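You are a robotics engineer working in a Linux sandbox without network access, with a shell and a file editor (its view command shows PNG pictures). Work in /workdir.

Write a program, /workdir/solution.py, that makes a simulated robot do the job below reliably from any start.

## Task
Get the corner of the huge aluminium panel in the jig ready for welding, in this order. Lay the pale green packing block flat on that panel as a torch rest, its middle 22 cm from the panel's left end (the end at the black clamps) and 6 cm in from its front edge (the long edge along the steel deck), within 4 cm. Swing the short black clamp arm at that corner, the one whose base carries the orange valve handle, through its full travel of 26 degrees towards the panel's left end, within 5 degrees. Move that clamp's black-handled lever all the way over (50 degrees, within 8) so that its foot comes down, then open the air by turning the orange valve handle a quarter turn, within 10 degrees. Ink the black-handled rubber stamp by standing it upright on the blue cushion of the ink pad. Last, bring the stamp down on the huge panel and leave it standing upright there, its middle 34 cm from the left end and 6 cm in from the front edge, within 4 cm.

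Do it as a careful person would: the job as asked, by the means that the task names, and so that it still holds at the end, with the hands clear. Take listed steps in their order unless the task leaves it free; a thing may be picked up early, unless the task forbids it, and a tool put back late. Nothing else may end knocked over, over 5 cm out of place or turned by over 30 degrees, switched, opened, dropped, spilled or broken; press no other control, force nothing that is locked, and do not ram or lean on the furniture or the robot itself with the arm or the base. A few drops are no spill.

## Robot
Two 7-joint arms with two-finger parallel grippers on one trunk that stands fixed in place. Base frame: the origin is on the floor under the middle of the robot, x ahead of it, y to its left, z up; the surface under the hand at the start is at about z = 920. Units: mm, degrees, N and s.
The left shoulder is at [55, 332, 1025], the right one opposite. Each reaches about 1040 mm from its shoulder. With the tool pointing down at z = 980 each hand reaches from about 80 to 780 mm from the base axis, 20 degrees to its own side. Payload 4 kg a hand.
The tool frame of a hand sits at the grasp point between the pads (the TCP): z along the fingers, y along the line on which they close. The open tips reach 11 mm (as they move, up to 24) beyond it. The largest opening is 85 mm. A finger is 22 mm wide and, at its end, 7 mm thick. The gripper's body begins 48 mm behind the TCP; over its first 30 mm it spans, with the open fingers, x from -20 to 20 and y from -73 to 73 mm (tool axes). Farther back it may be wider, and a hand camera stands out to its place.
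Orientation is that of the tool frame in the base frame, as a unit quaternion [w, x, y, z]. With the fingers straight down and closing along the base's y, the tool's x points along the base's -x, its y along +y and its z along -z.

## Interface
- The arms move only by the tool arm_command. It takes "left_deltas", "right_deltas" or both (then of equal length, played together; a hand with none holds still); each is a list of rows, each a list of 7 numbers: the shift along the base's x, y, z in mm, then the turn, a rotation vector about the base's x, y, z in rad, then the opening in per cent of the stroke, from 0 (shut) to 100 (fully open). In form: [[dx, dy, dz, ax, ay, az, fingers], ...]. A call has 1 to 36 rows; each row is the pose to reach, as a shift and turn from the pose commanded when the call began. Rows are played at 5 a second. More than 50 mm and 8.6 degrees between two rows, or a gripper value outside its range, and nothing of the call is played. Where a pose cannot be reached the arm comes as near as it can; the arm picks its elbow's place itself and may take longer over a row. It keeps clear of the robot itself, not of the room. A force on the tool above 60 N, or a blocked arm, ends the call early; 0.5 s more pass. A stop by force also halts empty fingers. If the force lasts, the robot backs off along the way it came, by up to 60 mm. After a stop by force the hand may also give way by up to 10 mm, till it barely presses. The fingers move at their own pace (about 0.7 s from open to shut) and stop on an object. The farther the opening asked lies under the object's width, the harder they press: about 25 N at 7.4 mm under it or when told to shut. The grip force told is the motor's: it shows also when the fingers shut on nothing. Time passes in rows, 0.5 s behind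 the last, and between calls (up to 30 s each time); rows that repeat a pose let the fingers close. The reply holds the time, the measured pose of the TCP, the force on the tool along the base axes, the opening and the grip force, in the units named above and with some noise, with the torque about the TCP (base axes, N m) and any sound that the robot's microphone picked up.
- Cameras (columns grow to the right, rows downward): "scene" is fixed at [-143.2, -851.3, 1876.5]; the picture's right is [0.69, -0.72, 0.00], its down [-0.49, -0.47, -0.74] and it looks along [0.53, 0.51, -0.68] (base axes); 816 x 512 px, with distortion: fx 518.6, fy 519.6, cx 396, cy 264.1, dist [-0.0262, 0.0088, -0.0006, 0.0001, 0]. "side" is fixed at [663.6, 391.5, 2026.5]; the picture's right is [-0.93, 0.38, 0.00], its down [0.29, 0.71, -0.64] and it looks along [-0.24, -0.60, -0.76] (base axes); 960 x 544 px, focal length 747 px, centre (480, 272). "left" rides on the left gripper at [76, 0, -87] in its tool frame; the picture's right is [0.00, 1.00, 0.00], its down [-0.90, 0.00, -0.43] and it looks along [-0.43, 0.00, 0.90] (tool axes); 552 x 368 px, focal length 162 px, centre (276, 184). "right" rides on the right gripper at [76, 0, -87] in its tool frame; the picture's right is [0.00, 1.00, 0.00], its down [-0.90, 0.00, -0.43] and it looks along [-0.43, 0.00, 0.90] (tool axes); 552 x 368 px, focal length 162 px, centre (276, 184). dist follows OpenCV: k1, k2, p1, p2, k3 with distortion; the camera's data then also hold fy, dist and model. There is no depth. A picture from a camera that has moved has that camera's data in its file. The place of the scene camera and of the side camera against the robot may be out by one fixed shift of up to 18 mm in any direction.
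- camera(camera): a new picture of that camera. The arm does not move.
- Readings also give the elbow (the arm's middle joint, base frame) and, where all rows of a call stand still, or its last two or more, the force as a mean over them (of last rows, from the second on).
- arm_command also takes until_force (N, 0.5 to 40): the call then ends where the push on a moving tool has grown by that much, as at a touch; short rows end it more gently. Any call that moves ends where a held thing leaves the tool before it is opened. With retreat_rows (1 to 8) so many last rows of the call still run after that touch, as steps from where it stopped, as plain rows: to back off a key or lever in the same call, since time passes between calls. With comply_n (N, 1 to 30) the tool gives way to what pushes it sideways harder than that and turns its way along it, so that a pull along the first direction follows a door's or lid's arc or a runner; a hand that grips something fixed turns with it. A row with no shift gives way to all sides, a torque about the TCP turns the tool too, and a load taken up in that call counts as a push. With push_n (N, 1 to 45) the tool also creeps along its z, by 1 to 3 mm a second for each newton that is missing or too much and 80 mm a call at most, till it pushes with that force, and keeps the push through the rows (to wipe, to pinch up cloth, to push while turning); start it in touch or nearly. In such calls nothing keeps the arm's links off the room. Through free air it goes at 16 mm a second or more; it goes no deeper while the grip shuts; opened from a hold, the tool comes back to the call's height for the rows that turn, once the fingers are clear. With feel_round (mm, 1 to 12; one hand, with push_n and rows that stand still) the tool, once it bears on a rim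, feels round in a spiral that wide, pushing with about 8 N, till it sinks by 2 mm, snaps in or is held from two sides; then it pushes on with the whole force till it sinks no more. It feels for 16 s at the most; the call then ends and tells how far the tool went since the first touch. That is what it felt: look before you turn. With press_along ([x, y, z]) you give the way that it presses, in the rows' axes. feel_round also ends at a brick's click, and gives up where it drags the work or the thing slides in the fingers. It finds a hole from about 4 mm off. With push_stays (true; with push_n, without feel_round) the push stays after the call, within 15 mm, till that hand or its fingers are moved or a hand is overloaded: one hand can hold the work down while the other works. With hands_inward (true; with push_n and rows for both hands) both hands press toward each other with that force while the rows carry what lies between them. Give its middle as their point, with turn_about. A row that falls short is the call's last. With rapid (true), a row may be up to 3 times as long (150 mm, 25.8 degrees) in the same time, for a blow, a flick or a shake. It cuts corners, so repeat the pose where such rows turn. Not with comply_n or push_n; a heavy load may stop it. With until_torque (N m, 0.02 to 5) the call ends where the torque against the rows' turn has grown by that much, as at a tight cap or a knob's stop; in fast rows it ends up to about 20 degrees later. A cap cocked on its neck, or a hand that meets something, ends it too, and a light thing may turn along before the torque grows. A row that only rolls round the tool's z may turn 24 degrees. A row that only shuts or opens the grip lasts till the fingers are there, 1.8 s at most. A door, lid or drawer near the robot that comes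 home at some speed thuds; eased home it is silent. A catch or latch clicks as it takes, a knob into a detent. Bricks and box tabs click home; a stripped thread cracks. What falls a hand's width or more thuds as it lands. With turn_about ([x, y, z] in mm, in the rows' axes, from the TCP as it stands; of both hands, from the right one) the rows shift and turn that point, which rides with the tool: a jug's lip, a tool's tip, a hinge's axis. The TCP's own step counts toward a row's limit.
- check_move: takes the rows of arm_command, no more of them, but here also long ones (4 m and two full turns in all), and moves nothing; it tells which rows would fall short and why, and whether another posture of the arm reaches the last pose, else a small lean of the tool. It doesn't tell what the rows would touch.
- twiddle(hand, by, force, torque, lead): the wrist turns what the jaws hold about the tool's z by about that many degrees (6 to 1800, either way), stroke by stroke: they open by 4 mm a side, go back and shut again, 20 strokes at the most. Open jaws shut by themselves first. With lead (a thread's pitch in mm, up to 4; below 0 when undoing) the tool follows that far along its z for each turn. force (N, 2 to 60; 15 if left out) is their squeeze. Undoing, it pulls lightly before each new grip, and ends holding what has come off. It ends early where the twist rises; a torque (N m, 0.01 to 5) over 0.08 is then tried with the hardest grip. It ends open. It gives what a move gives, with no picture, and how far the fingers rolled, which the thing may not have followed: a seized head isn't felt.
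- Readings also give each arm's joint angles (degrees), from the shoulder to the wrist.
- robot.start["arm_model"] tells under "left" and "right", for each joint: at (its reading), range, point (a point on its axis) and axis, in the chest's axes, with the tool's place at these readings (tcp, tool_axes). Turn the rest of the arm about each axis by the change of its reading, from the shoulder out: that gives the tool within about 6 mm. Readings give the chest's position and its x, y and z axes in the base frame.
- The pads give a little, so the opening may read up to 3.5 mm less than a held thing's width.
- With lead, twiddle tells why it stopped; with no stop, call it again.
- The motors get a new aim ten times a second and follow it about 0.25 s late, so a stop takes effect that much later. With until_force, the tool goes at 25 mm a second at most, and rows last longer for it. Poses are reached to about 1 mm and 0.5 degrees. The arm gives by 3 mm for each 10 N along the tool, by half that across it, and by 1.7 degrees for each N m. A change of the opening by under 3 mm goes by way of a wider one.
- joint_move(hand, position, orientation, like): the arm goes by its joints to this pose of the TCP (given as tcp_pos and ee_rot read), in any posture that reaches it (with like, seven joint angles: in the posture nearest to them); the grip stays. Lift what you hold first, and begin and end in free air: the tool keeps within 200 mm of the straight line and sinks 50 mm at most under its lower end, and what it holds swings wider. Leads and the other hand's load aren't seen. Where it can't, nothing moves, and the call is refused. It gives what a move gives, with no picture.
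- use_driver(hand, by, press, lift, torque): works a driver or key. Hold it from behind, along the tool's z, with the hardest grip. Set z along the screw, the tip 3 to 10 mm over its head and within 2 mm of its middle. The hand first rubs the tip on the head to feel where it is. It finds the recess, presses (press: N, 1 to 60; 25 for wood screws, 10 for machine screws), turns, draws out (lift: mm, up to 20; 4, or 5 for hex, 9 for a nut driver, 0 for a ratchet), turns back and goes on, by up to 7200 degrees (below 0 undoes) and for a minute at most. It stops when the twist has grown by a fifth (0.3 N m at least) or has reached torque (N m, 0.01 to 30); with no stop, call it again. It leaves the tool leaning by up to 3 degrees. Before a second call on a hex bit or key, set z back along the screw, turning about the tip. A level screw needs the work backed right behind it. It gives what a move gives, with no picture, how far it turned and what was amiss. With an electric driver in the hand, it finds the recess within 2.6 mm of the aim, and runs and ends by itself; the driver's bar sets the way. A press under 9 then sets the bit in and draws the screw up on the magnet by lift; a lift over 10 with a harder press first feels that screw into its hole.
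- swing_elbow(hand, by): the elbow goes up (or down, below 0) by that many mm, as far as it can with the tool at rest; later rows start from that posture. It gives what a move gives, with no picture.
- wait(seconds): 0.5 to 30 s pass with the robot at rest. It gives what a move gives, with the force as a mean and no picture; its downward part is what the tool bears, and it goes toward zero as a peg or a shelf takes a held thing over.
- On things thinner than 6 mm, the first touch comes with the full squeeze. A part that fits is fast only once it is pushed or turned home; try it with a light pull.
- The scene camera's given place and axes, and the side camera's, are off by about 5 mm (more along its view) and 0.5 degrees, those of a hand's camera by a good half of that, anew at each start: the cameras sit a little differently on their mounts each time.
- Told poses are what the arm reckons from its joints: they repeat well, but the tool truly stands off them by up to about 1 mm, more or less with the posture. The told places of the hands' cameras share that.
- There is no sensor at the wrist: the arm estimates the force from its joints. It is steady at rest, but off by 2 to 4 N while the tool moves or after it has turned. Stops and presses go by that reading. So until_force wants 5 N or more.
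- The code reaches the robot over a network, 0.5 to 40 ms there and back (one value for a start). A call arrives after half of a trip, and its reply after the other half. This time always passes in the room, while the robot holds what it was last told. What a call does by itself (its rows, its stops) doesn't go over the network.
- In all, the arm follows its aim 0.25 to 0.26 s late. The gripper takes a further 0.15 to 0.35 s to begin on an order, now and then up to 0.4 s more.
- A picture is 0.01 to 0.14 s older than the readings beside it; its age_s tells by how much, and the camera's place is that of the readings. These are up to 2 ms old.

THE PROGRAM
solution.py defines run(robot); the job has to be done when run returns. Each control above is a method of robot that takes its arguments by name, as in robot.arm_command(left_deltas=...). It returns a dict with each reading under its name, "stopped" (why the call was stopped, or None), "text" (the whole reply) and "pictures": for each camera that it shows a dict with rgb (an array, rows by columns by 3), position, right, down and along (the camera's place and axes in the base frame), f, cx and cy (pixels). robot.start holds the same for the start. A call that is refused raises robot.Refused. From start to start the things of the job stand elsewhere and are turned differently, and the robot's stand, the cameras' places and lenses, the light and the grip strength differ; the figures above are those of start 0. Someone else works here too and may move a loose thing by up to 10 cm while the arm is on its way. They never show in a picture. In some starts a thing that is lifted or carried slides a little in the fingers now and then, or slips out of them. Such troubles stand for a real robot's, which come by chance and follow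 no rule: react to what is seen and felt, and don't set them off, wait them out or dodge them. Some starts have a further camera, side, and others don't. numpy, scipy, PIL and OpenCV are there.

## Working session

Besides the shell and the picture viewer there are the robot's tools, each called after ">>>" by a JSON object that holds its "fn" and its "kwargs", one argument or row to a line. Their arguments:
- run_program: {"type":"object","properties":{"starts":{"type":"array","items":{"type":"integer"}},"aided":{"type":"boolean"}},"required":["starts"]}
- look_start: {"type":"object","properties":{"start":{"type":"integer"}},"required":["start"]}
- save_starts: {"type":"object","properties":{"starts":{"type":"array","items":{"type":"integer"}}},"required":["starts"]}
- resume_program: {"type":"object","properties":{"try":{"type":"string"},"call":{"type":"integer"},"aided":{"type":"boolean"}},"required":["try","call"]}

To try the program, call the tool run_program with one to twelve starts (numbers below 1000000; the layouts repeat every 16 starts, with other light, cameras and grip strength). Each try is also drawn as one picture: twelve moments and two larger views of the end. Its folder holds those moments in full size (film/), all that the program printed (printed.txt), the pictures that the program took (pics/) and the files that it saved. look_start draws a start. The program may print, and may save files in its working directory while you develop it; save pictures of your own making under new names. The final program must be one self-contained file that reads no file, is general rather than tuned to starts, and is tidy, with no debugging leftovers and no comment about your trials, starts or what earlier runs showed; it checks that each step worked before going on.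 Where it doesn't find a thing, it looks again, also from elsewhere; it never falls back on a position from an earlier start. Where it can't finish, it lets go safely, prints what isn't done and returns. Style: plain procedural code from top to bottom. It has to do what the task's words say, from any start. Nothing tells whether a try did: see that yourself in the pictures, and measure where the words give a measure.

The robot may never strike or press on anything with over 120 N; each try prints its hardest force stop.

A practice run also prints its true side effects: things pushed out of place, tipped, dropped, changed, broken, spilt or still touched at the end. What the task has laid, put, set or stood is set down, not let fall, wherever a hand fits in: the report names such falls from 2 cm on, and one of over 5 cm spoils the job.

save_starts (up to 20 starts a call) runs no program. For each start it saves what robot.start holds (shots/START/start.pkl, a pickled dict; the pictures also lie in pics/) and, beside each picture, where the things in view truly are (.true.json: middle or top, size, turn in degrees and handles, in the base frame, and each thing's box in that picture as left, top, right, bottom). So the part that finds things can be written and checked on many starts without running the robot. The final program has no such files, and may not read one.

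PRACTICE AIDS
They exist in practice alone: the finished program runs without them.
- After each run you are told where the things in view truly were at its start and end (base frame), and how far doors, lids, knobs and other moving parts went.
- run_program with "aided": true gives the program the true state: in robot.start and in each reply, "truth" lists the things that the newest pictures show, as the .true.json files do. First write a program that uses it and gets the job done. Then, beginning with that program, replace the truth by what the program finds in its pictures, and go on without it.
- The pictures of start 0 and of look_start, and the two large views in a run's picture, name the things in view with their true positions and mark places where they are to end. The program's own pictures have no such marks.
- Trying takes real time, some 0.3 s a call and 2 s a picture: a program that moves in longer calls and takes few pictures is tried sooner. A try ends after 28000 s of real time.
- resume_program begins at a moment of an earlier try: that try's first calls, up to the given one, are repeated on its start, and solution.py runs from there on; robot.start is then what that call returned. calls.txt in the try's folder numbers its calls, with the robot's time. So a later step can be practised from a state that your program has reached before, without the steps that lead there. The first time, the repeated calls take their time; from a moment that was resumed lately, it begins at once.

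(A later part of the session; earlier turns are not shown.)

```bash
cd /workdir && sed -n 420,810p solution.py
```

```text
    if not len(order):
        return None

    # Each round keeps ten motions, the best in all and those best on their path, and adds variations of them.
    count, air = 150, stage_of(cell, finger_gap(cell), held)
    index, rolls, bows = np.full(count, order[0]), np.zeros(count), np.zeros((count, 3, 6))
    twists, varied = np.full(count, np.nan), np.arange(count) >= 10
    for round_number in range(60):
        chances = (0.3, 0.3, 0.2) if round_number else (1, 1, 0)
        redrawn = varied & (random.random((count, 3)) < chances).T
        index = np.where(redrawn[0], order[((len(order) + 1) ** random.random(count)).astype(int) - 1], index)
        rolls = np.where(redrawn[1], random.choice((0, 0, 360, -360), count), rolls)
        twists = np.where(redrawn[2], random.choice((np.nan, -1.6, -0.8, 0, 0.8, 1.6), count), twists)
        spread = varied * random.random(count) ** 2
        bows += random.normal(size=bows.shape) * spread[:, None, None]
        twists += random.normal(size=count) * spread * 0.4
        routes = bowed_routes(tool_pose(cell), paths[index, 0], bows, rolls)
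        route_costs, path_costs, postures = rate_motions(cell, routes, twists, air, paths[index], stages)
        total = route_costs + path_costs + costs[index]
        parents = np.tile([*np.argsort(total)[:6], *np.argsort(total - 0.98 * route_costs)[:4]], count // 10)
        index, rolls, twists, bows = (x[parents] for x in (index, rolls, twists, bows))
        hopeless = round_number > 15 and path_costs.min() > 3 * BLOCKED
        if hopeless or total.min() < costs.min() + 10 + 6 * round_number:
            break
    if total.min() >= BLOCKED:
        return None
    return SimpleNamespace(route=routes[parents[0]], postures=postures[parents[0]], path=paths[index[0]],
                           steers_elbow=np.isfinite(twists[0]))


# ---------------------------------------------------------------- moving

def joints(cell, hand=None):
    return np.radians(cell.readings[f"{hand or cell.hand}_joint angles"])


def finger_gap(cell):
    return cell.readings[f"{cell.hand}_finger_gap"]


def tool_force(cell):
    return np.array(cell.readings[f"{cell.hand}_wrist_force"])


def tool_pose(cell):
    pose = shift(cell.readings[f"{cell.hand}_tcp_pos"])
    pose[:3, :3] = Rotation.from_quat(np.roll(cell.readings[f"{cell.hand}_ee_rot"], -1)).as_matrix()
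    return pose


def play(cell, poses, gap, **options):
    """Plays tool poses as rows. Returns why the robot stopped early, or None."""
    for first in range(0, len(poses), 36):
        steps, vectors = difference(tool_pose(cell), np.array(poses[first:first + 36]))
        rows = np.column_stack([steps, vectors, np.full(len(steps), np.clip(100 * gap / FULL_GAP, 0, 100))])
        cell.readings.update(cell.robot.arm_command(**{f"{cell.hand}_deltas": rows.tolist()}, **options))
        if cell.readings["stopped"]:
            break
    return cell.readings["stopped"]


def glide(cell, path, gap, speed=100, **options):
    """Moves the tool through the poses of path at about that many mm a second, easing in and out."""
    path = np.array([tool_pose(cell), *path])
    marks = np.concatenate([[0], np.cumsum(apart(path[:-1], path[1:]) + 1e-6)])
    shares = np.linspace(0, 1, int(marks[-1] / speed * 5) + 3)[1:]
    shares -= 0.4 * np.sin(2 * np.pi * shares) / (2 * np.pi)
    spots = np.interp(shares * marks[-1], marks, np.arange(len(path)))
    legs = np.minimum(spots.astype(int), len(path) - 2)
    return play(cell, between(path[legs], path[legs + 1], spots - legs), gap, **options)


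def set_fingers(cell, gap):
    if abs(finger_gap(cell) - gap) > 1:
        play(cell, [tool_pose(cell)] * 5, gap)


def take_posture(cell, pose, posture):
    """Moves the arm by its joints to a pose close by. Returns why the robot stopped early, or None."""
    cell.readings.update(cell.robot.joint_move(
        hand=cell.hand, position=pose[:3, 3].tolist(), like=np.degrees(posture).tolist(),
        orientation=np.roll(Rotation.from_matrix(pose[:3, :3]).as_quat(), 1).tolist()))
    return cell.readings["stopped"]


def reach(cell, paths, costs, stages):
    """Takes the empty hand to the start of the best of these paths. Returns that path, or None."""
    for _ in range(6):
        motion = choose_motion(cell, paths, costs, stages)
        if motion is None:
            return None
        route, postures = motion.route, motion.postures
        parts = 8 if motion.steers_elbow else 1 + int(apart(route[:-1], route[1:]).sum() / 250)
        for part in np.array_split(np.arange(len(route)), parts):
            if motion.steers_elbow:
                stopped = take_posture(cell, route[part[-1]], postures[part[-1]])
            else:
                stopped = glide(cell, route[part], finger_gap(cell), 120)
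            if stopped or np.abs(joints(cell) - postures[part[-1]]).max() > 0.2:
                break
        else:
            set_fingers(cell, stages[0].gap)
            return motion.path
    return None


# ---------------------------------------------------------------- seeing

def ramp(values, low, high):
    return np.clip((values - low) / (high - low), 0, 1)


def coloured(hsv, hue, spread, saturation):
    """For each pixel, from 0 to 1, how clearly it has a colour."""
    return (ramp(np.abs(wrap(hsv[0] - hue)) - spread, min(spread / 2, 12), 0)
            * ramp(hsv[1], 0.3 * saturation, 0.7 * saturation) * ramp(hsv[2], 0.12, 0.25))


def prepare(camera, data):
    """A picture with its colour cast and brightness evened out, and its camera's geometry."""
    rgb = cv2.GaussianBlur(np.float32(data["rgb"]), (0, 0), 0.7)
    grey = rgb.mean(2)
    low, high = np.percentile(grey, (50, 85))
    white = np.median(rgb[(grey >= low) & (grey <= high)], 0) + 1
    hsv = cv2.split(cv2.cvtColor(rgb / white, cv2.COLOR_RGB2HSV))
    lens = np.array([[data["f"], 0, data["cx"] - 0.5], [0, data.get("fy") or data["f"], data["cy"] - 0.5], Z])
    down, right = (np.indices(grey.shape) - lens[[1, 0], 2, None, None]) / data["f"]
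    own_fingers = (camera in ("left", "right")) & (down > 0.08) & (np.abs(right) < 0.6 + down)
    return SimpleNamespace(
        colours={name: coloured(hsv, *colour) for name, colour in COLOURS.items()},
        value=hsv[2], open_view=~own_fingers, lens=lens,
        distortion=np.zeros(5) if data.get("dist") is None else np.array(data["dist"], float),
        position=np.array(data["position"], float), axes=np.array([data["right"], data["down"], data["along"]]))


def look(cell, camera=None):
    camera = camera or cell.hand
    picture = prepare(camera, cell.robot.camera(camera=camera)["pictures"][camera])
    picture.position += cell.mount_errors[camera] @ picture.axes
    return picture


def sample(picture, layer, points, outside=0):
    """Values of a layer of the picture where it shows the points (..., 3)."""
    x, y, depth = np.moveaxis((points - picture.position) @ picture.axes.T, -1, 0)
    x, y = np.where(depth > 10, np.array([x, y]) / np.maximum(depth, 10), 3).clip(-3, 3)
    k1, k2, p1, p2, k3 = picture.distortion
    r2 = np.minimum(x * x + y * y, 2)
    scale = 1 + r2 * (k1 + r2 * (k2 + r2 * k3)) + 2 * (p1 * y + p2 * x)
    (fx, _, cx), (_, fy, cy) = picture.lens[:2]
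    pixels = [cy + fy * (scale * y + p1 * r2), cx + fx * (scale * x + p2 * r2)]
    return map_coordinates(np.float32(layer), pixels, order=1, cval=outside)


def rays(picture, pixels):
    """Directions, in the base frame, in which the pixels (n, 2) look."""
    flat = cv2.undistortPoints(np.float64(pixels).reshape(-1, 1, 2), picture.lens, picture.distortion)
    return unit(np.column_stack([flat[:, 0], np.ones(len(flat))]) @ picture.axes)


def points_on(lines, spacing):
    return np.concatenate([np.linspace(a, b, int(np.linalg.norm(np.subtract(a, b)) / spacing) + 2) for a, b in lines])


def mount_error(picture, earlier, tool):
    """How far a hand's camera sits off its stated place, in its own axes, judged by the open
    fingertips against the lighter background of two of its pictures."""
    shade, outlines, error = np.log(np.maximum(picture.value, earlier.value) + 0.1), [], np.zeros(3)
    for margin in (-1, 1):
        x, inner, outer, z = 10 + margin, FULL_GAP / 2 - margin, FULL_GAP / 2 + 7 + margin, 10 + margin
        corners = np.array([(x, outer, -4), (x, outer, z), (x, inner, z), (-x, inner, z), (-x, inner, -22)])
        outline = np.vstack(np.linspace(corners[:-1], corners[1:], 10))
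        outlines.append(apply(tool, np.vstack([outline, outline * (1, -1, 1)])))
    for step in (1, 0.2):
        errors = error + step * np.array(list(product(range(-10, 11), repeat=3)))
        inside, outside = (sample(picture, shade, points - (errors @ picture.axes)[:, None]) for points in outlines)
        contrast = np.tanh(outside - inside).clip(0).mean(1)
        error = errors[np.argmax(contrast - errors ** 2 @ (1e-3, 1e-3, 3e-4))]
    return error


def best_nearby(score, poses, step, steps, turns=(0,)):
    """The pose that scores best on a level grid round the given poses, and its score."""
    grid = [(step * i, step * j, 0) for i, j in product(range(-steps, steps + 1), repeat=2)]
    trials = moved(np.reshape(poses, (-1, 1, 1, 4, 4)), np.array(grid)[:, None], np.outer(np.radians(turns), Z))
    trials = trials.reshape(-1, 4, 4)
    scores = np.concatenate([score(some) for some in np.array_split(trials, len(trials) // 1000 + 1)])
    return trials[scores.argmax()], scores.max()


def main_heading(pictures):
    """The heading, to within quarter turns, that most level straight edges in the pictures have."""
    normals = [np.zeros((0, 3))]
    for picture in pictures:
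        lines = cv2.createLineSegmentDetector().detect(np.uint8(np.clip(180 * picture.value, 0, 255)))[0]
        if lines is not None:
            ends = lines.reshape(-1, 2, 2)
            columns, rows = ends.mean(1).astype(int).T
            planes = np.cross(rays(picture, ends[:, 0]), rays(picture, ends[:, 1])) * picture.lens[0, 0]
            normals.append(planes[picture.open_view[rows, columns]])
    normals = np.concatenate(normals)
    trials = np.arange(-45, 45, 0.05)
    misses = wrap(bearing(normals) - trials[:, None], 90)
    return trials[np.argmax(np.exp(-misses ** 2) @ np.abs(normals[:, 2]) ** 1.5)]


def jig_roughly(pictures):
    """The jig's frame from where the pictures show its black clamps on light ground, and a score."""
    dark, light = points_on(DARK_LINES, 50), points_on(LIGHT_LINES, 100)
    handle = [np.add(VALVE_PIVOT, 40 * Y)]
    layers = [(p, (ramp(p.value, 0.75, 0.45) - 0.5) * p.open_view,
               cv2.blur(cv2.dilate(p.colours["orange"], np.ones((13, 13))), (13, 13))) for p in pictures]

    def score(poses):
        return sum(sample(p, darkness, apply(poses, dark)).mean(1) - sample(p, darkness, apply(poses, light)).mean(1)
                   + 0.3 * sample(p, orange, apply(poses, handle))[:, 0] for p, darkness, orange in layers)

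    pose, _ = best_nearby(score, turn(Z, main_heading(pictures)), 30, 30, (0, 90, 180, 270))
    return best_nearby(score, pose, 5, 10)


def jig_exactly(picture, rough):
    """The jig's frame from the edges of beam, panel and clamp base in a close picture, and a score."""
    shade = np.log(picture.value + 0.1)
    darker = np.concatenate([points_on([line], 12) - 2 * towards for *line, towards in JIG_EDGES])
    lighter = np.concatenate([points_on([line], 12) + 2 * towards for *line, towards in JIG_EDGES])
    crosswise = darker[:, 0] == lighter[:, 0]

    def score(poses):
        a, b = (sample(picture, np.where(picture.open_view, shade, np.nan), apply(poses, side), np.nan)
                for side in (darker, lighter))
        contrast = np.nan_to_num(np.tanh(3 * (b - a)))
        return np.sqrt(contrast[:, crosswise].sum(1).clip(0) * contrast[:, ~crosswise].sum(1).clip(0))

    pose = rough @ turn(Z, np.clip(wrap(main_heading([picture]) - heading(rough), 90) / 2, -0.5, 0.5))
    pose, _ = best_nearby(score, pose, 2, 30)
    return best_nearby(score, pose, 0.5, 4)


def seen_from(frame, points):
    return (points - frame[:3, 3]) @ frame[:3, :3]


def ground_height(cell, name, points):
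    """Height of what a thing would rest on at the points (..., 3)."""
    heights = np.where(seen_from(cell.jig, points)[..., 0] > PANEL_FRONT, STRIP_Z, DECK_Z)
    if name != "pad" and "pad" in cell.things:
        heights += CUSHION_TOP * np.all(np.abs(seen_from(cell.things["pad"], points)[..., :2]) < (55, 36), -1)
    return heights


def settled(cell, name, rest, poses):
    """Poses of a thing on the floor, each raised and tipped so that it rests on what is there."""
    feet = apply(poses, rest.feet)
    heights = ground_height(cell, name, feet)
    places = (feet[:, 1:] - poses[:, None, :3, 3]) * (1, 1, 0) + Z
    planes = (np.linalg.pinv(places) @ np.maximum(heights[:, 1:], heights[:, :1])[..., None])[..., 0]
    return moved(poses, planes * Z, np.cross(planes, Z))


def parts_met(kind, poses, eye, directions):
    """For each pose of a thing and each line of sight, the number of the part that it meets
    first: 0 for none, then the slabs, then the balls."""
    axes = np.float32(poses[:, :3, :3].transpose(2, 0, 1))
    eye = np.float32((axes * (eye - poses[:, :3, 3])).sum(2, keepdims=True))
    directions = axes @ np.float32(directions.T) + 1e-9
    meetings = []
    for _, length, width, bottom, top in kind.slabs:
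        a, b = ((np.float32(corner)[:, None, None] - eye) / directions
                for corner in ((-length / 2, -width / 2, bottom), (length / 2, width / 2, top)))
        depth = np.minimum(a, b).max(0)
        meetings.append((depth, depth < np.maximum(a, b).min(0)))
    for colour, height, radius in kind.balls:
        middle = np.float32(height * Z)[:, None, None] - eye
        depth = (middle * directions).sum(0)
        meetings.append((depth + 1000 * (colour == "halo"), (middle ** 2).sum(0) - depth ** 2 < radius ** 2))
    parts, nearest = np.zeros(directions.shape[1:], np.int8), np.float32(np.inf)
    for number, (depth, met) in enumerate(meetings, 1):
        met &= depth < nearest
        parts[met], nearest = number, np.where(met, depth, nearest)
    return parts


def fit_thing(cell, name, picture, point):
    """The pose near a point in which a thing overlaps best with its colours in the picture, and that overlap."""
    kind, ray, numbers = THINGS[name], unit(point - picture.position), np.arange(1500)
    across = unit(np.cross(ray, picture.axes[1]))
    disc = np.sqrt(numbers / 1500) * [np.cos(2.4 * numbers), np.sin(2.4 * numbers)]
    points = point + 85 * disc.T @ [across, np.cross(ray, across)]
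    shown = {colour: sample(picture, picture.colours[colour], points) for colour in kind.colours}
    seen = np.minimum(sum(shown.values()), 1)
    matt = cv2.morphologyEx(picture.value, cv2.MORPH_OPEN, np.ones((3, 3)))
    dark = sample(picture, ramp(matt, 0.6, 0.4), points, 0.7) * (1 - seen)
    # Black or wood may be a finger or the stamp in front of the thing, and hardly counts against a pose.
    if name == "stamp":
        hidden = dark * sample(picture, ~picture.open_view, points, 1)
    else:
        hidden = np.maximum(dark, sample(picture, picture.colours["wood"], points))
    # What a line of sight adds to the overlap and to the whole, by the colour of the part that it meets.
    shares = {colour: (values, (1 - seen) * (1 - 0.8 * hidden)) for colour, values in shown.items()}
    shares.update(label=(seen, 0 * seen), black=(0.5 * (seen + dark), 0.5 * (1 - seen)),
                  halo=(0.4 * (1 - seen - dark), 0.4 * (1 - seen)))
    common, whole = np.stack([np.zeros((2, 1500))] + [shares[part[0]] for part in kind.slabs + kind.balls], 1)

    def overlap(poses):
        resting = settled(cell, name, rest, poses)
        met = parts_met(kind, resting, picture.position, unit(points - picture.position)), numbers
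        belief = rest.belief - 0.15 * np.linalg.norm(difference(poses, resting)[1], axis=1)
        return belief * common[met].sum(1) / (1 + seen.sum() + whole[met].sum(1))

    fits = []
    for rest in kind.rests:
        pose, _ = best_nearby(overlap, shift([*point[:2], 0]) @ rest.pose, 7, 4, range(0, rest.period, 15))
        pose, _ = best_nearby(overlap, pose, 2.5, 3, range(-12, 13, 4))
        pose, score = best_nearby(overlap, pose, 0.8, 2, range(-3, 4))
        fits.append((settled(cell, name, rest, pose[None])[0], score))
    return max(fits, key=lambda fit: fit[1])


def spot(cell, name, picture, least=0.6):
    """Notes where the picture shows a loose thing at rest. Tells whether it shows it that clearly."""
    mask = sum(picture.colours[colour] for colour in THINGS[name].colours) > 0.5
    _, _, sizes, middles = cv2.connectedComponentsWithStats(np.uint8(mask))
    best, best_score = None, least
    for blob in 1 + np.argsort(-sizes[1:, cv2.CC_STAT_AREA])[:30]:
        ray, point = rays(picture, middles[blob])[0], place(cell.jig, DECK_MIDDLE)
        for _ in range(2):
            distance = (ground_height(cell, name, point) + 12 - picture.position[2]) / min(ray[2], -0.01)
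            point = picture.position + distance * ray
        area = sizes[blob, cv2.CC_STAT_AREA] * (distance / picture.lens[0, 0]) ** 2
        if area > 60 and all(low < at < high for at, (low, high) in zip(seen_from(cell.jig, point), WORK_AREA)):
            pose, score = fit_thing(cell, name, picture, point)
            # A grazing view, or one past the fingers, deserves less trust.
            score *= ramp(-ray[2], 0, 0.6) * (0.85 + 0.15 * sample(picture, picture.open_view, point[None])[0])
            if score > best_score:
                best, best_score = pose, score
    if best is not None:
        cell.things[name] = best
    return best is not None


def see(cell, name, least=0.6):
    """Looks for a thing with the hand's camera, and notes the others where they show clearly."""
    picture = look(cell)
    found = {other: spot(cell, other, picture, least if other == name else 0.76) for other in THINGS}
    return found[name]


def see_from_afar(cell, name):
    """Looks for a thing with the fixed cameras, which place it only roughly."""
    cameras = [camera for camera in ("scene", "side") if camera in cell.robot.start["pictures"]]
    return any(spot(cell, name, look(cell, camera)) for camera in cameras)


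def see_valve(cell):
    """Notes how far the hand's camera shows the orange handle turned, and shifts the jig's frame
    sideways to match it. Tells whether the handle is seen."""
    picture, shut = look(cell), hinge_pose(cell, "valve", 0)
    orange = picture.colours["orange"]
    inside, outside = (np.array([(a, -y, 4), (b, -y, 4), (b, y, 4), (a, y, 4)])
                       for a, b, y in ((19, 63, 7), (14, 68, 11)))
    inside, outside = (points_on(zip(corners, np.roll(corners, 1, 0)), 3) for corners in (inside, outside))

    def score(poses):
        return (sample(picture, orange, apply(poses, inside)).mean(1)
                - sample(picture, orange, apply(poses, outside)).mean(1))

    pose, _ = best_nearby(score, shut, 2, 8, range(-12, 103, 3))
    pose, fit = best_nearby(score, pose, 0.5, 5, range(-4, 5))
    if fit > 0.5:
        cell.angles["valve"] = np.clip(wrap(heading(pose) - heading(shut)), 0, PARTS["valve"].travel)
        cell.jig = shift(-seen_from(pose, shut[:3, 3])[1] * pose[:3, 1]) @ cell.jig
    return fit > 0.5


# ---------------------------------------------------------------- finding

def hover(cell, point, height=360):
    """Takes the hand's camera over a point, with the wide side of its picture along the panel's edge."""
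    views = grips(range(0, 360, 15), range(-45, 46, 15))
    costs = 0.4 * lean(views) + 0.3 * np.abs(wrap(heading(views), 180))
    poses = shift(point) @ turn(Z, heading(cell.jig)) @ views @ shift(-height * Z - CAMERA_MOUNT)
    return reach(cell, poses[:, None], costs, [stage_of(cell, finger_gap(cell))]) is not None


def find_jig(cell):
    """Locates the jig, first roughly, then from close by, and picks the hand that is nearer the deck."""
    pictures = {camera: prepare(camera, data) for camera, data in cell.robot.start["pictures"].items()}
    for offset in ((0, 0, 0), (50, 30, 0), (-50, -40, 0), (80, -60, 0)):
        cell.jig, score = jig_roughly(pictures.values())
        if score > 0.6:
```

```bash
cd /workdir && sed -n 810,1203p solution.py
```

```text
        if score > 0.6:
            point = place(cell.jig, np.add(DECK_MIDDLE, offset))
            cell.hand = "left" if point[1] > 0 else "right"
            for picture, name in product(pictures.values(), THINGS):
                spot(cell, name, picture, 0.7)
            hover(cell, point)
            cell.mount_errors[cell.hand] += mount_error(look(cell), pictures[cell.hand], tool_pose(cell))
            cell.jig, score = jig_exactly(look(cell), cell.jig)
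            if score > 20:
                cell.doubt = 0
                return True
        pictures = {camera: look(cell, camera) for camera in pictures}
    return False


def find(cell, name):
    """Locates a loose thing with the hand's camera, from other places if need be."""
    if see(cell, name):
        return True
    see_from_afar(cell, name)
    points = [cell.things[name][:3, 3]] if name in cell.things else []
    points += list(apply(cell.jig, np.add(DECK_MIDDLE, [(0, 0, 0), (-170, -100, 0), (220, 50, 0), (60, -150, 0)])))
    return any(hover(cell, point) and see(cell, name) for point in points)


# ---------------------------------------------------------------- carrying

def is_upright(pose):
    return pose[2, 2] > 0.9


def goal_poses(cell, goal):
    """The poses in which a thing may end: on the cushion (goal "pad"), lying at the deck's front
    with its top towards the arm (goal "handy"), or at a point of the jig."""
    if goal == "pad":
        return cell.things["pad"] @ shift(CUSHION_TOP * Z) @ turn(Z, (0, 180))
    if goal == "handy":
        point = place(cell.jig, DECK_FRONT)
        away = bearing(point - cell.arms[cell.hand].points[1])
        return shift(point) @ turn(Z, away + np.arange(-150, -29, 30)) @ TOPPLED.pose
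    return cell.jig @ shift(goal) @ turn(Z, range(0, 360, 30))


def rests_at(cell, name, goal):
    offset = seen_from(goal_poses(cell, goal)[0], cell.things[name][:3, 3])
    askew = abs(wrap(heading(cell.things[name]) - heading(goal_poses(cell, goal)[0]), 180))
    if goal == "pad" and (askew > 20 or abs(offset[1]) > 10):
        return False
    return is_upright(cell.things[name]) and np.linalg.norm(offset) < 18


def ways_to_hold(name, pose):
    """Sets of tool poses in a thing's frame, the best set first, each with its width and opening."""
    if name == "block":
        return [(shift(1.5 * Z) @ grips((roll, roll + 180), range(-60, 61, 10), width), width, opening)
                for roll, width, opening in ((0, 40, 66), (0, 40, 52), (90, 72, FULL_GAP))]
    if is_upright(pose):
        return [(shift(STAMP_KNOB * Z) @ grips(range(0, 360, 15), range(-45, 46, 15)), 28, 60),
                (shift((STAMP_KNOB - 6) * Z) @ grips(range(0, 360, 6), (60, 68, 74, 80)), 28, 60)]
    pitches = np.array([40, 55, 70, 80, 95, 110, 125, 140])
    holds = np.vstack([grips((90, 270), side * pitches) for side in (-1, 1)]) @ shift(-10 * Z)
    return [(np.vstack(shift(STAMP_KNOB * Z) @ turn(Y, skews)[:, None] @ holds), 28, 48)
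            for skews in ([0], [-30, -15, 15, 30])]


def crowding(cell, name, way):
    """Cost of how closely a thing passes other things on a way."""
    body = carried_balls(way, [(x, 0, 10, 22) for x in (-18, 0, 18)])
    return tightness(clearance(body, obstacles(cell, (name, "surfaces"))))


def lifted(pose):
    """A thing's pose at carrying height, allowing for its thickness if it lies on its side."""
    return shift((CARRY_Z - pose[2, 3] + 14 * (1 - pose[2, 2])) * Z) @ pose


def carries(cell, name, start, goal):
    """Low ways (n, 13, 4, 4) for a thing from the pose start to its goal, and their costs."""
    ends, s, ways, costs = goal_poses(cell, goal), np.linspace(0, 1, 11), [], []
    for end, (swerve, rise) in product(ends, ((0, 0), (-70, 0), (70, 0), (-130, 0), (130, 0), (0, 60))):
        aside = unit(np.cross(Z, end[:3, 3] - start[:3, 3]) + 1e-6 * X)
        detour = np.outer(swerve * np.sin(np.pi * s), aside) + np.outer(rise * np.minimum(3 - 3 * s, 1), Z)
        way = shift(detour) @ between(lifted(start), lifted(end), s)
        ways.append([start, *way, end])
        # A thing fits through the slot between deck and panel only if it lies along it.
        along_slot = (end[:3, 0] @ cell.jig[:3, 1]) ** 4
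        costs.append(0.1 * abs(wrap(heading(end) - heading(start))) + 0.08 * abs(swerve) + rise + 30 * along_slot
                     + crowding(cell, name, way[1:-1]))
    return np.array(ways), np.array(costs)


def stand_off(poses):
    return shift(25 * Z) @ poses @ shift(-45 * Z)


def discouragement(cell, poses):
    """Cost of setting the hand to a thing where that has already failed."""
    return sum(80 * np.exp(-(apart(poses, failure, 60) / 35) ** 2) for failure in cell.failures)


def carrying_paths(cell, name, start, goal, holds, width, opening, touched=()):
    """Tool paths that come in, hold a thing, take it to its goal and leave; their costs and stages."""
    ways, costs = carries(cell, name, start, goal)
    held = (ways[:, None] @ holds[:, None]).reshape(-1, *ways.shape[1:])
    paths = np.hstack([stand_off(held[:, :1]), held, stand_off(held[:, -1:])])
    costs = np.repeat(costs, len(holds)) + 0.8 * lean(held).mean(1) + discouragement(cell, held[:, 0])
    before, during, after = (stage_of(cell, gap, (name,), ("surfaces", *touched))
                             for gap in (opening, width, width + 16))
    return paths, costs, [before] * 2 + [during] * (held.shape[1] - 2) + [after] * 2


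def sliding_paths(cell):
    """Tool paths that bring the fingertips just over the block and go on towards the deck's front."""
    block = cell.things["block"]
    way = place(cell.jig, DECK_FRONT) - block[:3, 3]
    slide = shift(np.outer(np.linspace(0, min(np.linalg.norm(way), 130), 6), unit(way)))
    holds = grips(bearing(way) + np.arange(-12, 13, 4), (0, 20, 40, 55, 69, 72), 0)
    holds = np.vstack([spin(roll * holds[:, :3, 2]) @ holds for roll in (0, -0.6, 0.6)])
    held = slide @ shift(block[:3, 3] + (BLOCK_TOP + 7) * Z + 8 * unit(way)) @ holds[:, None]
    paths = np.hstack([stand_off(held[:, :1]), held[:, :1], shift(-4 * Z) @ held, stand_off(held[:, -1:])])
    costs = crowding(cell, "block", slide[1:] @ block) + 0.2 * lean(holds) + 10 * np.abs(holds[:, 2, 1])
    before, during = (stage_of(cell, gap, ("block",), ("surfaces",)) for gap in (FULL_GAP, 0))
    return paths, costs + discouragement(cell, held[:, 0]), [before] * 2 + [during] * (len(slide) + 1)


def holds_width(cell, width):
    return -6 < finger_gap(cell) - width < 4


def is_holding(cell):
    return finger_gap(cell) > NARROWEST_HOLD


def strayed(pose, former):
    """How far a thing has moved, counting a turn by what it does to the thing's ends."""
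    return apart(pose, former, 0) + 0.3 * abs(wrap(heading(pose) - heading(former), 180))


def close_in(cell, name, path, opening):
    """Takes the hand from the first pose of a path on to a thing, and tells whether it got there.
    Things may be moved at any time, so the camera checks on them on the way."""
    planned = dict(cell.things)
    if not see(cell, name, 0.4) or any(
            strayed(cell.things[each], planned[each]) > (12 if each == name else 35) for each in planned):
        return False
    pose = cell.things[name]
    askew = wrap(heading(pose) - heading(planned[name]), 180) if name == "block" else 0
    path[:3] = shift(pose[:3, 3]) @ turn(Z, askew) @ shift(-planned[name][:3, 3]) @ path[:3]
    for target in between(path[0], path[1], (0.4, 0.7, 1)):
        glide(cell, [target], opening, until_force=10)
        seen, score = fit_thing(cell, name, look(cell), place(pose, 10 * Z))
        if apart(tool_pose(cell), target, 0) > 5 or score < 0.45 or np.linalg.norm((seen - pose)[:2, 3]) > 10:
            cell.failures.append(path[1])
            return False
    return True


def slide_block(cell):
    """Draws the block over the deck, out from where the hand can't grip it. Tells whether it could set about that."""
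    far_back = seen_from(cell.jig, cell.things["block"][:3, 3])[0] < DECK_FRONT[0] - 30
    path = reach(cell, *sliding_paths(cell)) if far_back else None
    if path is None:
        return False
    if close_in(cell, "block", path, FULL_GAP):
        set_fingers(cell, 0)
        glide(cell, [shift(-12 * Z) @ path[1]], 0, 6, until_force=6)
        glide(cell, [shift((path[-2] - path[2])[:3, 3]) @ tool_pose(cell)], 0, 30, push_n=8, press_along=[0, 0, -1])
    glide(cell, [stand_off(tool_pose(cell))], finger_gap(cell), 60)
    set_fingers(cell, FULL_GAP)
    return True


def take_hold(cell, name, path, width, opening):
    """Grips a thing from the first pose of a path, or returns there. Tells whether it holds the thing."""
    if close_in(cell, name, path, opening):
        set_fingers(cell, 0)
        if holds_width(cell, width):
            cell.hold = np.linalg.inv(cell.things[name]) @ tool_pose(cell)
            return True
        cell.failures.append(path[1])
        set_fingers(cell, opening)
    glide(cell, path[:1], opening, 60)
    return False


def bear(cell, path):
    """Takes the held thing through the poses, and tells whether it is still held at their end.
    Near the pad, which a slipping thing would drag along, the grip is checked every few mm."""
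    poses = subdivided([tool_pose(cell), *path], 22)
    stops = np.nonzero(apart(poses, cell.things["pad"], 0) < 160)[0] + 1 if "pad" in cell.things else []
    return all(not glide(cell, piece, 0, 70) and is_holding(cell) for piece in np.split(poses, stops) if len(piece))


def carry(cell, name, goal, path):
    """Takes the held thing to just over its goal, after the pad if that has been moved meanwhile,
    else back. Returns the tool's pose for setting it down, or None if it has left the fingers."""
    width, trail = finger_gap(cell), [path[0]]
    for _ in range(4):
        trail.extend(path[1:-2])
        if not bear(cell, path[1:-2]):
            break
        if goal != "pad":
            return path[-2]
        former = cell.things["pad"]
        hidden = not spot(cell, "pad", look(cell))
        if hidden and see_from_afar(cell, "pad") and strayed(cell.things["pad"], former) < 35:
            cell.things["pad"] = former
        if strayed(cell.things["pad"], former) < 12:
            return shift(cell.things["pad"][:3, 3] - former[:3, 3]) @ path[-2]
        start = tool_pose(cell) @ np.linalg.inv(cell.hold)
        paths, costs, stages = carrying_paths(cell, name, start, goal, cell.hold[None], width, width)
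        motion = choose_motion(cell, paths[:, 1:], costs, stages[1:], held=(name,))
        if motion is None:
            break
        path = motion.path
    way_back = trail[apart(np.array(trail), tool_pose(cell)).argmin():0:-1]
    return trail[0] if is_holding(cell) and bear(cell, way_back) else None


def set_down(cell, pose):
    """Lowers what the hand may hold till it touches down at about that pose, lets go and draws back."""
    if is_holding(cell):
        glide(cell, [shift((tool_pose(cell) - pose)[2, 3] * Z) @ pose], 0, 50)
        glide(cell, [shift(-8 * Z) @ pose], 0, 12, until_force=6)
        if tool_pose(cell)[2, 3] > pose[2, 3] + 3:
            glide(cell, [shift(-8 * Z) @ pose], 0, 8, until_force=9)
    set_fingers(cell, max(finger_gap(cell), 28) + 16)
    cell.hold = None
    glide(cell, [stand_off(tool_pose(cell))], finger_gap(cell), 60)


def transfer(cell, name, goal):
    """Picks a thing up, in a way that also suits its goal, and sets it down there. Tells whether it could
    set about that. Only where nothing else will do may the fingers come close to the low things beside it."""
    allowances = [(), ("clutter", "lid"), ("clutter", "lid", "pad")]
    for touched, (holds, width, opening) in product(allowances, ways_to_hold(name, cell.things[name])):
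        path = reach(cell, *carrying_paths(cell, name, cell.things[name], goal, holds, width, opening, touched))
        if path is not None:
            if take_hold(cell, name, path, width, opening):
                pose = carry(cell, name, goal, path[1:])
                set_down(cell, shift(-40 * Z) @ tool_pose(cell) if pose is None else pose)
            return True
    return False


def make_handy(cell, name):
    """Brings a thing that can't go straight to its goal to where it can. Tells whether it could set about that."""
    if name == "block":
        return slide_block(cell)
    return not is_upright(cell.things[name]) and transfer(cell, name, "handy")


def put(cell, name, goal):
    """Moves a thing to its goal, and tells whether it is then seen resting there."""
    for _ in range(12):
        if (goal == "pad" and not find(cell, "pad")) or not find(cell, name):
            return False
        if rests_at(cell, name, goal):
            return True
        if not transfer(cell, name, goal) and not make_handy(cell, name):
            hover(cell, place(cell.jig, DECK_MIDDLE))
    return False


# ---------------------------------------------------------------- clamp and valve

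def hinge_paths(cell, part, angles):
    """Tool paths that come in, move a part through these angles and leave; their costs and stages."""
    if part == "arm":
        pushes = grips(range(0, 360, 15), range(-100, 101, 10), 0)
        holds = np.vstack(shift(ARM_PUSH_POINTS)[:, None] @ turn(X, 90) @ pushes)[:, None]
        costs = np.add.outer((0, 20), 0.3 * lean(pushes)).ravel()
    elif part == "lever":
        holds = shift(KNOB_BALL) @ turn(Y, 22) @ grips(range(0, 360, 15), range(-120, 121, 15))[:, None]
        costs = 0.1 * lean(holds[:, 0])
    else:
        # The fingers fork the handle loosely, leaning away from the pillar at first and about upright at last.
        first = np.vstack(turn(X, [[0], [-10], [-20]]) @ turn(Y, range(-30, 31, 10)))
        last = spin(0.2 * np.array([0 * X, X, -X, Y, -Y]))
        leans = np.vstack(between(first[:, None, None], last[:, None], np.linspace(0, 1, len(angles))))
        holds = np.vstack([shift(48 * X) @ leans @ fork @ shift(-6 * Z) for fork in grips((0, 180), [0])])
        costs = 0.7 * lean(holds[:, 0]) + 2 * lean(holds[:, -1])
    held = hinge_pose(cell, part, angles) @ holds
    kind = PARTS[part]
    paths = np.hstack([held[:, :1] @ shift(-kind.way_in * Z), held, held[:, -1:] @ shift(-kind.way_in * Z)])
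    gaps = [kind.opening] * 2 + [kind.width] * (len(angles) - 2) + [kind.opening] * 2
    return paths, costs, [stage_of(cell, gap, (), (part,), **{part: angle})
                          for gap, angle in zip(gaps, np.pad(angles, 1, "edge").clip(0, kind.travel))]


def stroke(cell, kind, poses, angles):
    """Follows the poses of a part's arc, giving way sideways, until it resists; the last stretch
    slowly. Returns the angle at which the hand then stands."""
    give = np.zeros(3)
    for before, pose in zip(poses[:-2], poses[1:-1]):
        if glide(cell, [shift(give) @ pose], kind.gap, 25, until_force=kind.push):
            break
        along, force = unit((pose - before)[:3, 3]), tool_force(cell)
        sideways = force - (force @ along) * along
        give += 0.12 * sideways * (np.linalg.norm(sideways) > 7)
    else:
        glide(cell, [shift(give) @ poses[-1]], kind.gap, 7, until_force=12)
    fine = np.linspace(angles[0], angles[-1], 200)
    arc = np.column_stack([np.interp(fine, angles, poses[:, axis, 3]) for axis in range(3)])
    return fine[np.linalg.norm(arc + give - tool_pose(cell)[:3, 3], axis=1).argmin()]


def work(cell, part):
    """Moves the clamp arm, the lever or the valve handle to its end, and tells whether it stays there."""
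    kind = PARTS[part]
    for _ in range(4):
        first, last = cell.angles[part] - 5 * (part == "arm"), kind.travel - kind.beyond
        angles = np.append(np.linspace(first, max(first + 1, last), 8), kind.travel + kind.beyond)
        path, planned = reach(cell, *hinge_paths(cell, part, angles)), cell.jig
        if path is None:
            hover(cell, place(cell.jig, DECK_MIDDLE))
            continue
        if part == "valve" and see_valve(cell):
            path = cell.jig @ np.linalg.inv(planned) @ path
        if not glide(cell, path[1:2], kind.opening, until_force=kind.push):
            set_fingers(cell, 0)
        gripped = holds_width(cell, kind.width)
        if gripped:
            set_fingers(cell, kind.gap)
            cell.angles[part] = stroke(cell, kind, path[1:-1], angles)
        set_fingers(cell, kind.opening)
        stays = gripped and still_there(cell, part)
        glide(cell, [tool_pose(cell) @ shift(-kind.way_in * Z)], kind.opening, 60)
        if part == "valve":
            stays = see_valve(cell) or stays
        excess = cell.angles[part] - kind.travel
        if stays and excess > -0.7 * kind.beyond:
            if part == "arm":
                # Where its end stop was felt places the jig better than the camera does.
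                cell.jig = cell.jig @ shift(np.radians(excess) * ARM_PUSH_POINTS[0][0] * Y)
            cell.angles[part] = kind.travel
            return True
    return False


def still_there(cell, part):
    """Feels whether a part that has just been let go has stayed where the hand left it."""
    if part == "arm":
        end, push = tool_pose(cell), hinge_pose(cell, "arm")[:3, 1]
        glide(cell, [shift(-25 * push) @ end], 0, 50)
        touched = glide(cell, [shift(14 * push) @ end], 0, 10, until_force=8)
        there = bool(touched) and apart(tool_pose(cell), end, 0) < 8
        glide(cell, [shift(-20 * push) @ end], 0, 50)
    else:
        set_fingers(cell, 0)
        there = holds_width(cell, PARTS[part].width)
        set_fingers(cell, PARTS[part].opening)
    return there


# ---------------------------------------------------------------- the job

def check_and_withdraw(cell):
    """Draws the hand up and looks whether block and stamp are still in place."""
    middle = place(cell.jig, np.mean([BLOCK_GOAL, STAMP_GOAL], 0))
    hover(cell, middle)
    done = put(cell, "block", BLOCK_GOAL) and put(cell, "stamp", STAMP_GOAL)
    hover(cell, middle)
    return done


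def run(robot):
    cell = SimpleNamespace(
        robot=robot, readings=dict(robot.start), random=np.random.default_rng(0), hand=None, hold=None,
        arms={hand: read_arm(robot.start, hand) for hand in ("left", "right")},
        mount_errors={camera: np.zeros(3) for camera in robot.start["pictures"]},
        jig=None, doubt=30, things={}, failures=[], angles=dict.fromkeys(PARTS, 0))
    steps = [
        ("find the jig", find_jig, ()),
        ("lay the packing block on the panel", put, ("block", BLOCK_GOAL)),
        ("swing the short clamp arm", work, ("arm",)),
        ("move the clamp's lever over", work, ("lever",)),
        ("open the air valve", work, ("valve",)),
        ("ink the stamp", put, ("stamp", "pad")),
        ("stand the stamp on the panel", put, ("stamp", STAMP_GOAL)),
        ("confirm that block and stamp are in place", check_and_withdraw, ()),
    ]
    for number, (label, step, arguments) in enumerate(steps):
        try:
            done = step(cell, *arguments)
        except robot.Refused as refusal:
            print("The robot refused a move:", refusal)
            done = False
        if not done:
            if cell.hold is not None:
                set_down(cell, shift(-100 * Z) @ tool_pose(cell))
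            print("Not done:", "; ".join(label for label, _, _ in steps[number:]))
            return
        print("Done:", label)
```

```bash
cd /workdir && ls runs/029_start123/ && grep -n "" runs/029_start123/log.txt | sed -n '/DROPPED/,$p' | awk '/DROPPED/{c++} c>=2' | head -30 | cut -c1-260
```

```text
calls.txt
film
film.png
log.txt
pics
printed.txt
solution.py
152:DROPPED
153:   # 101 camera right
154:spot stamp  [ 673. -625.  933.] -91 LYING fit 0.69 err 33 dyaw -2 ([640.0, -624.0, 945.0], 91.0, 114)
155:rests_at stamp -> False
156:plan (2304, 15) lean 35
157:   # 102 arm_c  10 t 214.8 p [578.4, -623.8, 1008.2] F [-0.4, -1.1, 2.1] gap 49.6 q [-82, 51, -83, 92, 55, 48, -8] cpu 3.1
158:   # 103 arm_c  5 t 216.8 p [578.3, -623.6, 1008.3] F [1.6, -3.3, -0.4] gap 48.0 q [-82, 51, -83, 92, 55, 48, -8]  heard: thud, thud, thud
159:   # 104 camera right
160:spot stamp NOT SEEN ([1172.0, -975.0, 65.0], 128.0, 126)
161:close_in stamp -> False
162:   # 105 arm_c  2 t 217.9 p [578.3, -623.6, 1008.2] F [1.1, -3.5, -0.9] gap 48.0 q [-82, 51, -83, 92, 55, 48, -8] 
163:transfer stamp -> True
164:   # 106 camera right
165:spot stamp NOT SEEN ([1140.0, -1006.0, 37.0], -168.0, 0)
166:   # 107 camera scene
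167:spot stamp NOT SEEN ([1140.0, -1006.0, 37.0], -168.0, 0)
168:   # 108 camera side
169:spot stamp NOT SEEN ([1140.0, -1006.0, 37.0], -168.0, 0)
170:plan (168, 1) lean 15
171:   # 109 arm_c  10 t 221.4 p [528.4, -623.9, 1182.8] F [-0.1, -1.2, -0.5] gap 48.0 q [-63, 41, -81, 47, 44, 101, 8] 
172:hover -> True
173:   # 110 camera right
174:spot stamp NOT SEEN ([1140.0, -1006.0, 37.0], -168.0, 0)
175:plan (168, 1) lean 15
176:   # 111 arm_c  9 t 225.0 p [373.2, -591.0, 1219.8] F [0.6, -2.8, 1.4] gap 48.0 q [-104, 32, -106, 72, 31, 95, 11] cpu 1.2
177:   # 112 arm_c  7 t 227.0 p [264.2, -620.0, 1168.9] F [0.0, -1.1, -0.6] gap 48.0 q [-123, 39, -116, 84, 33, 96, 15] 
178:hover -> True
179:   # 113 camera right
180:spot stamp NOT SEEN ([1140.0, -1006.0, 37.0], -168.0, 0)
181:plan (168, 1) lean 15
```

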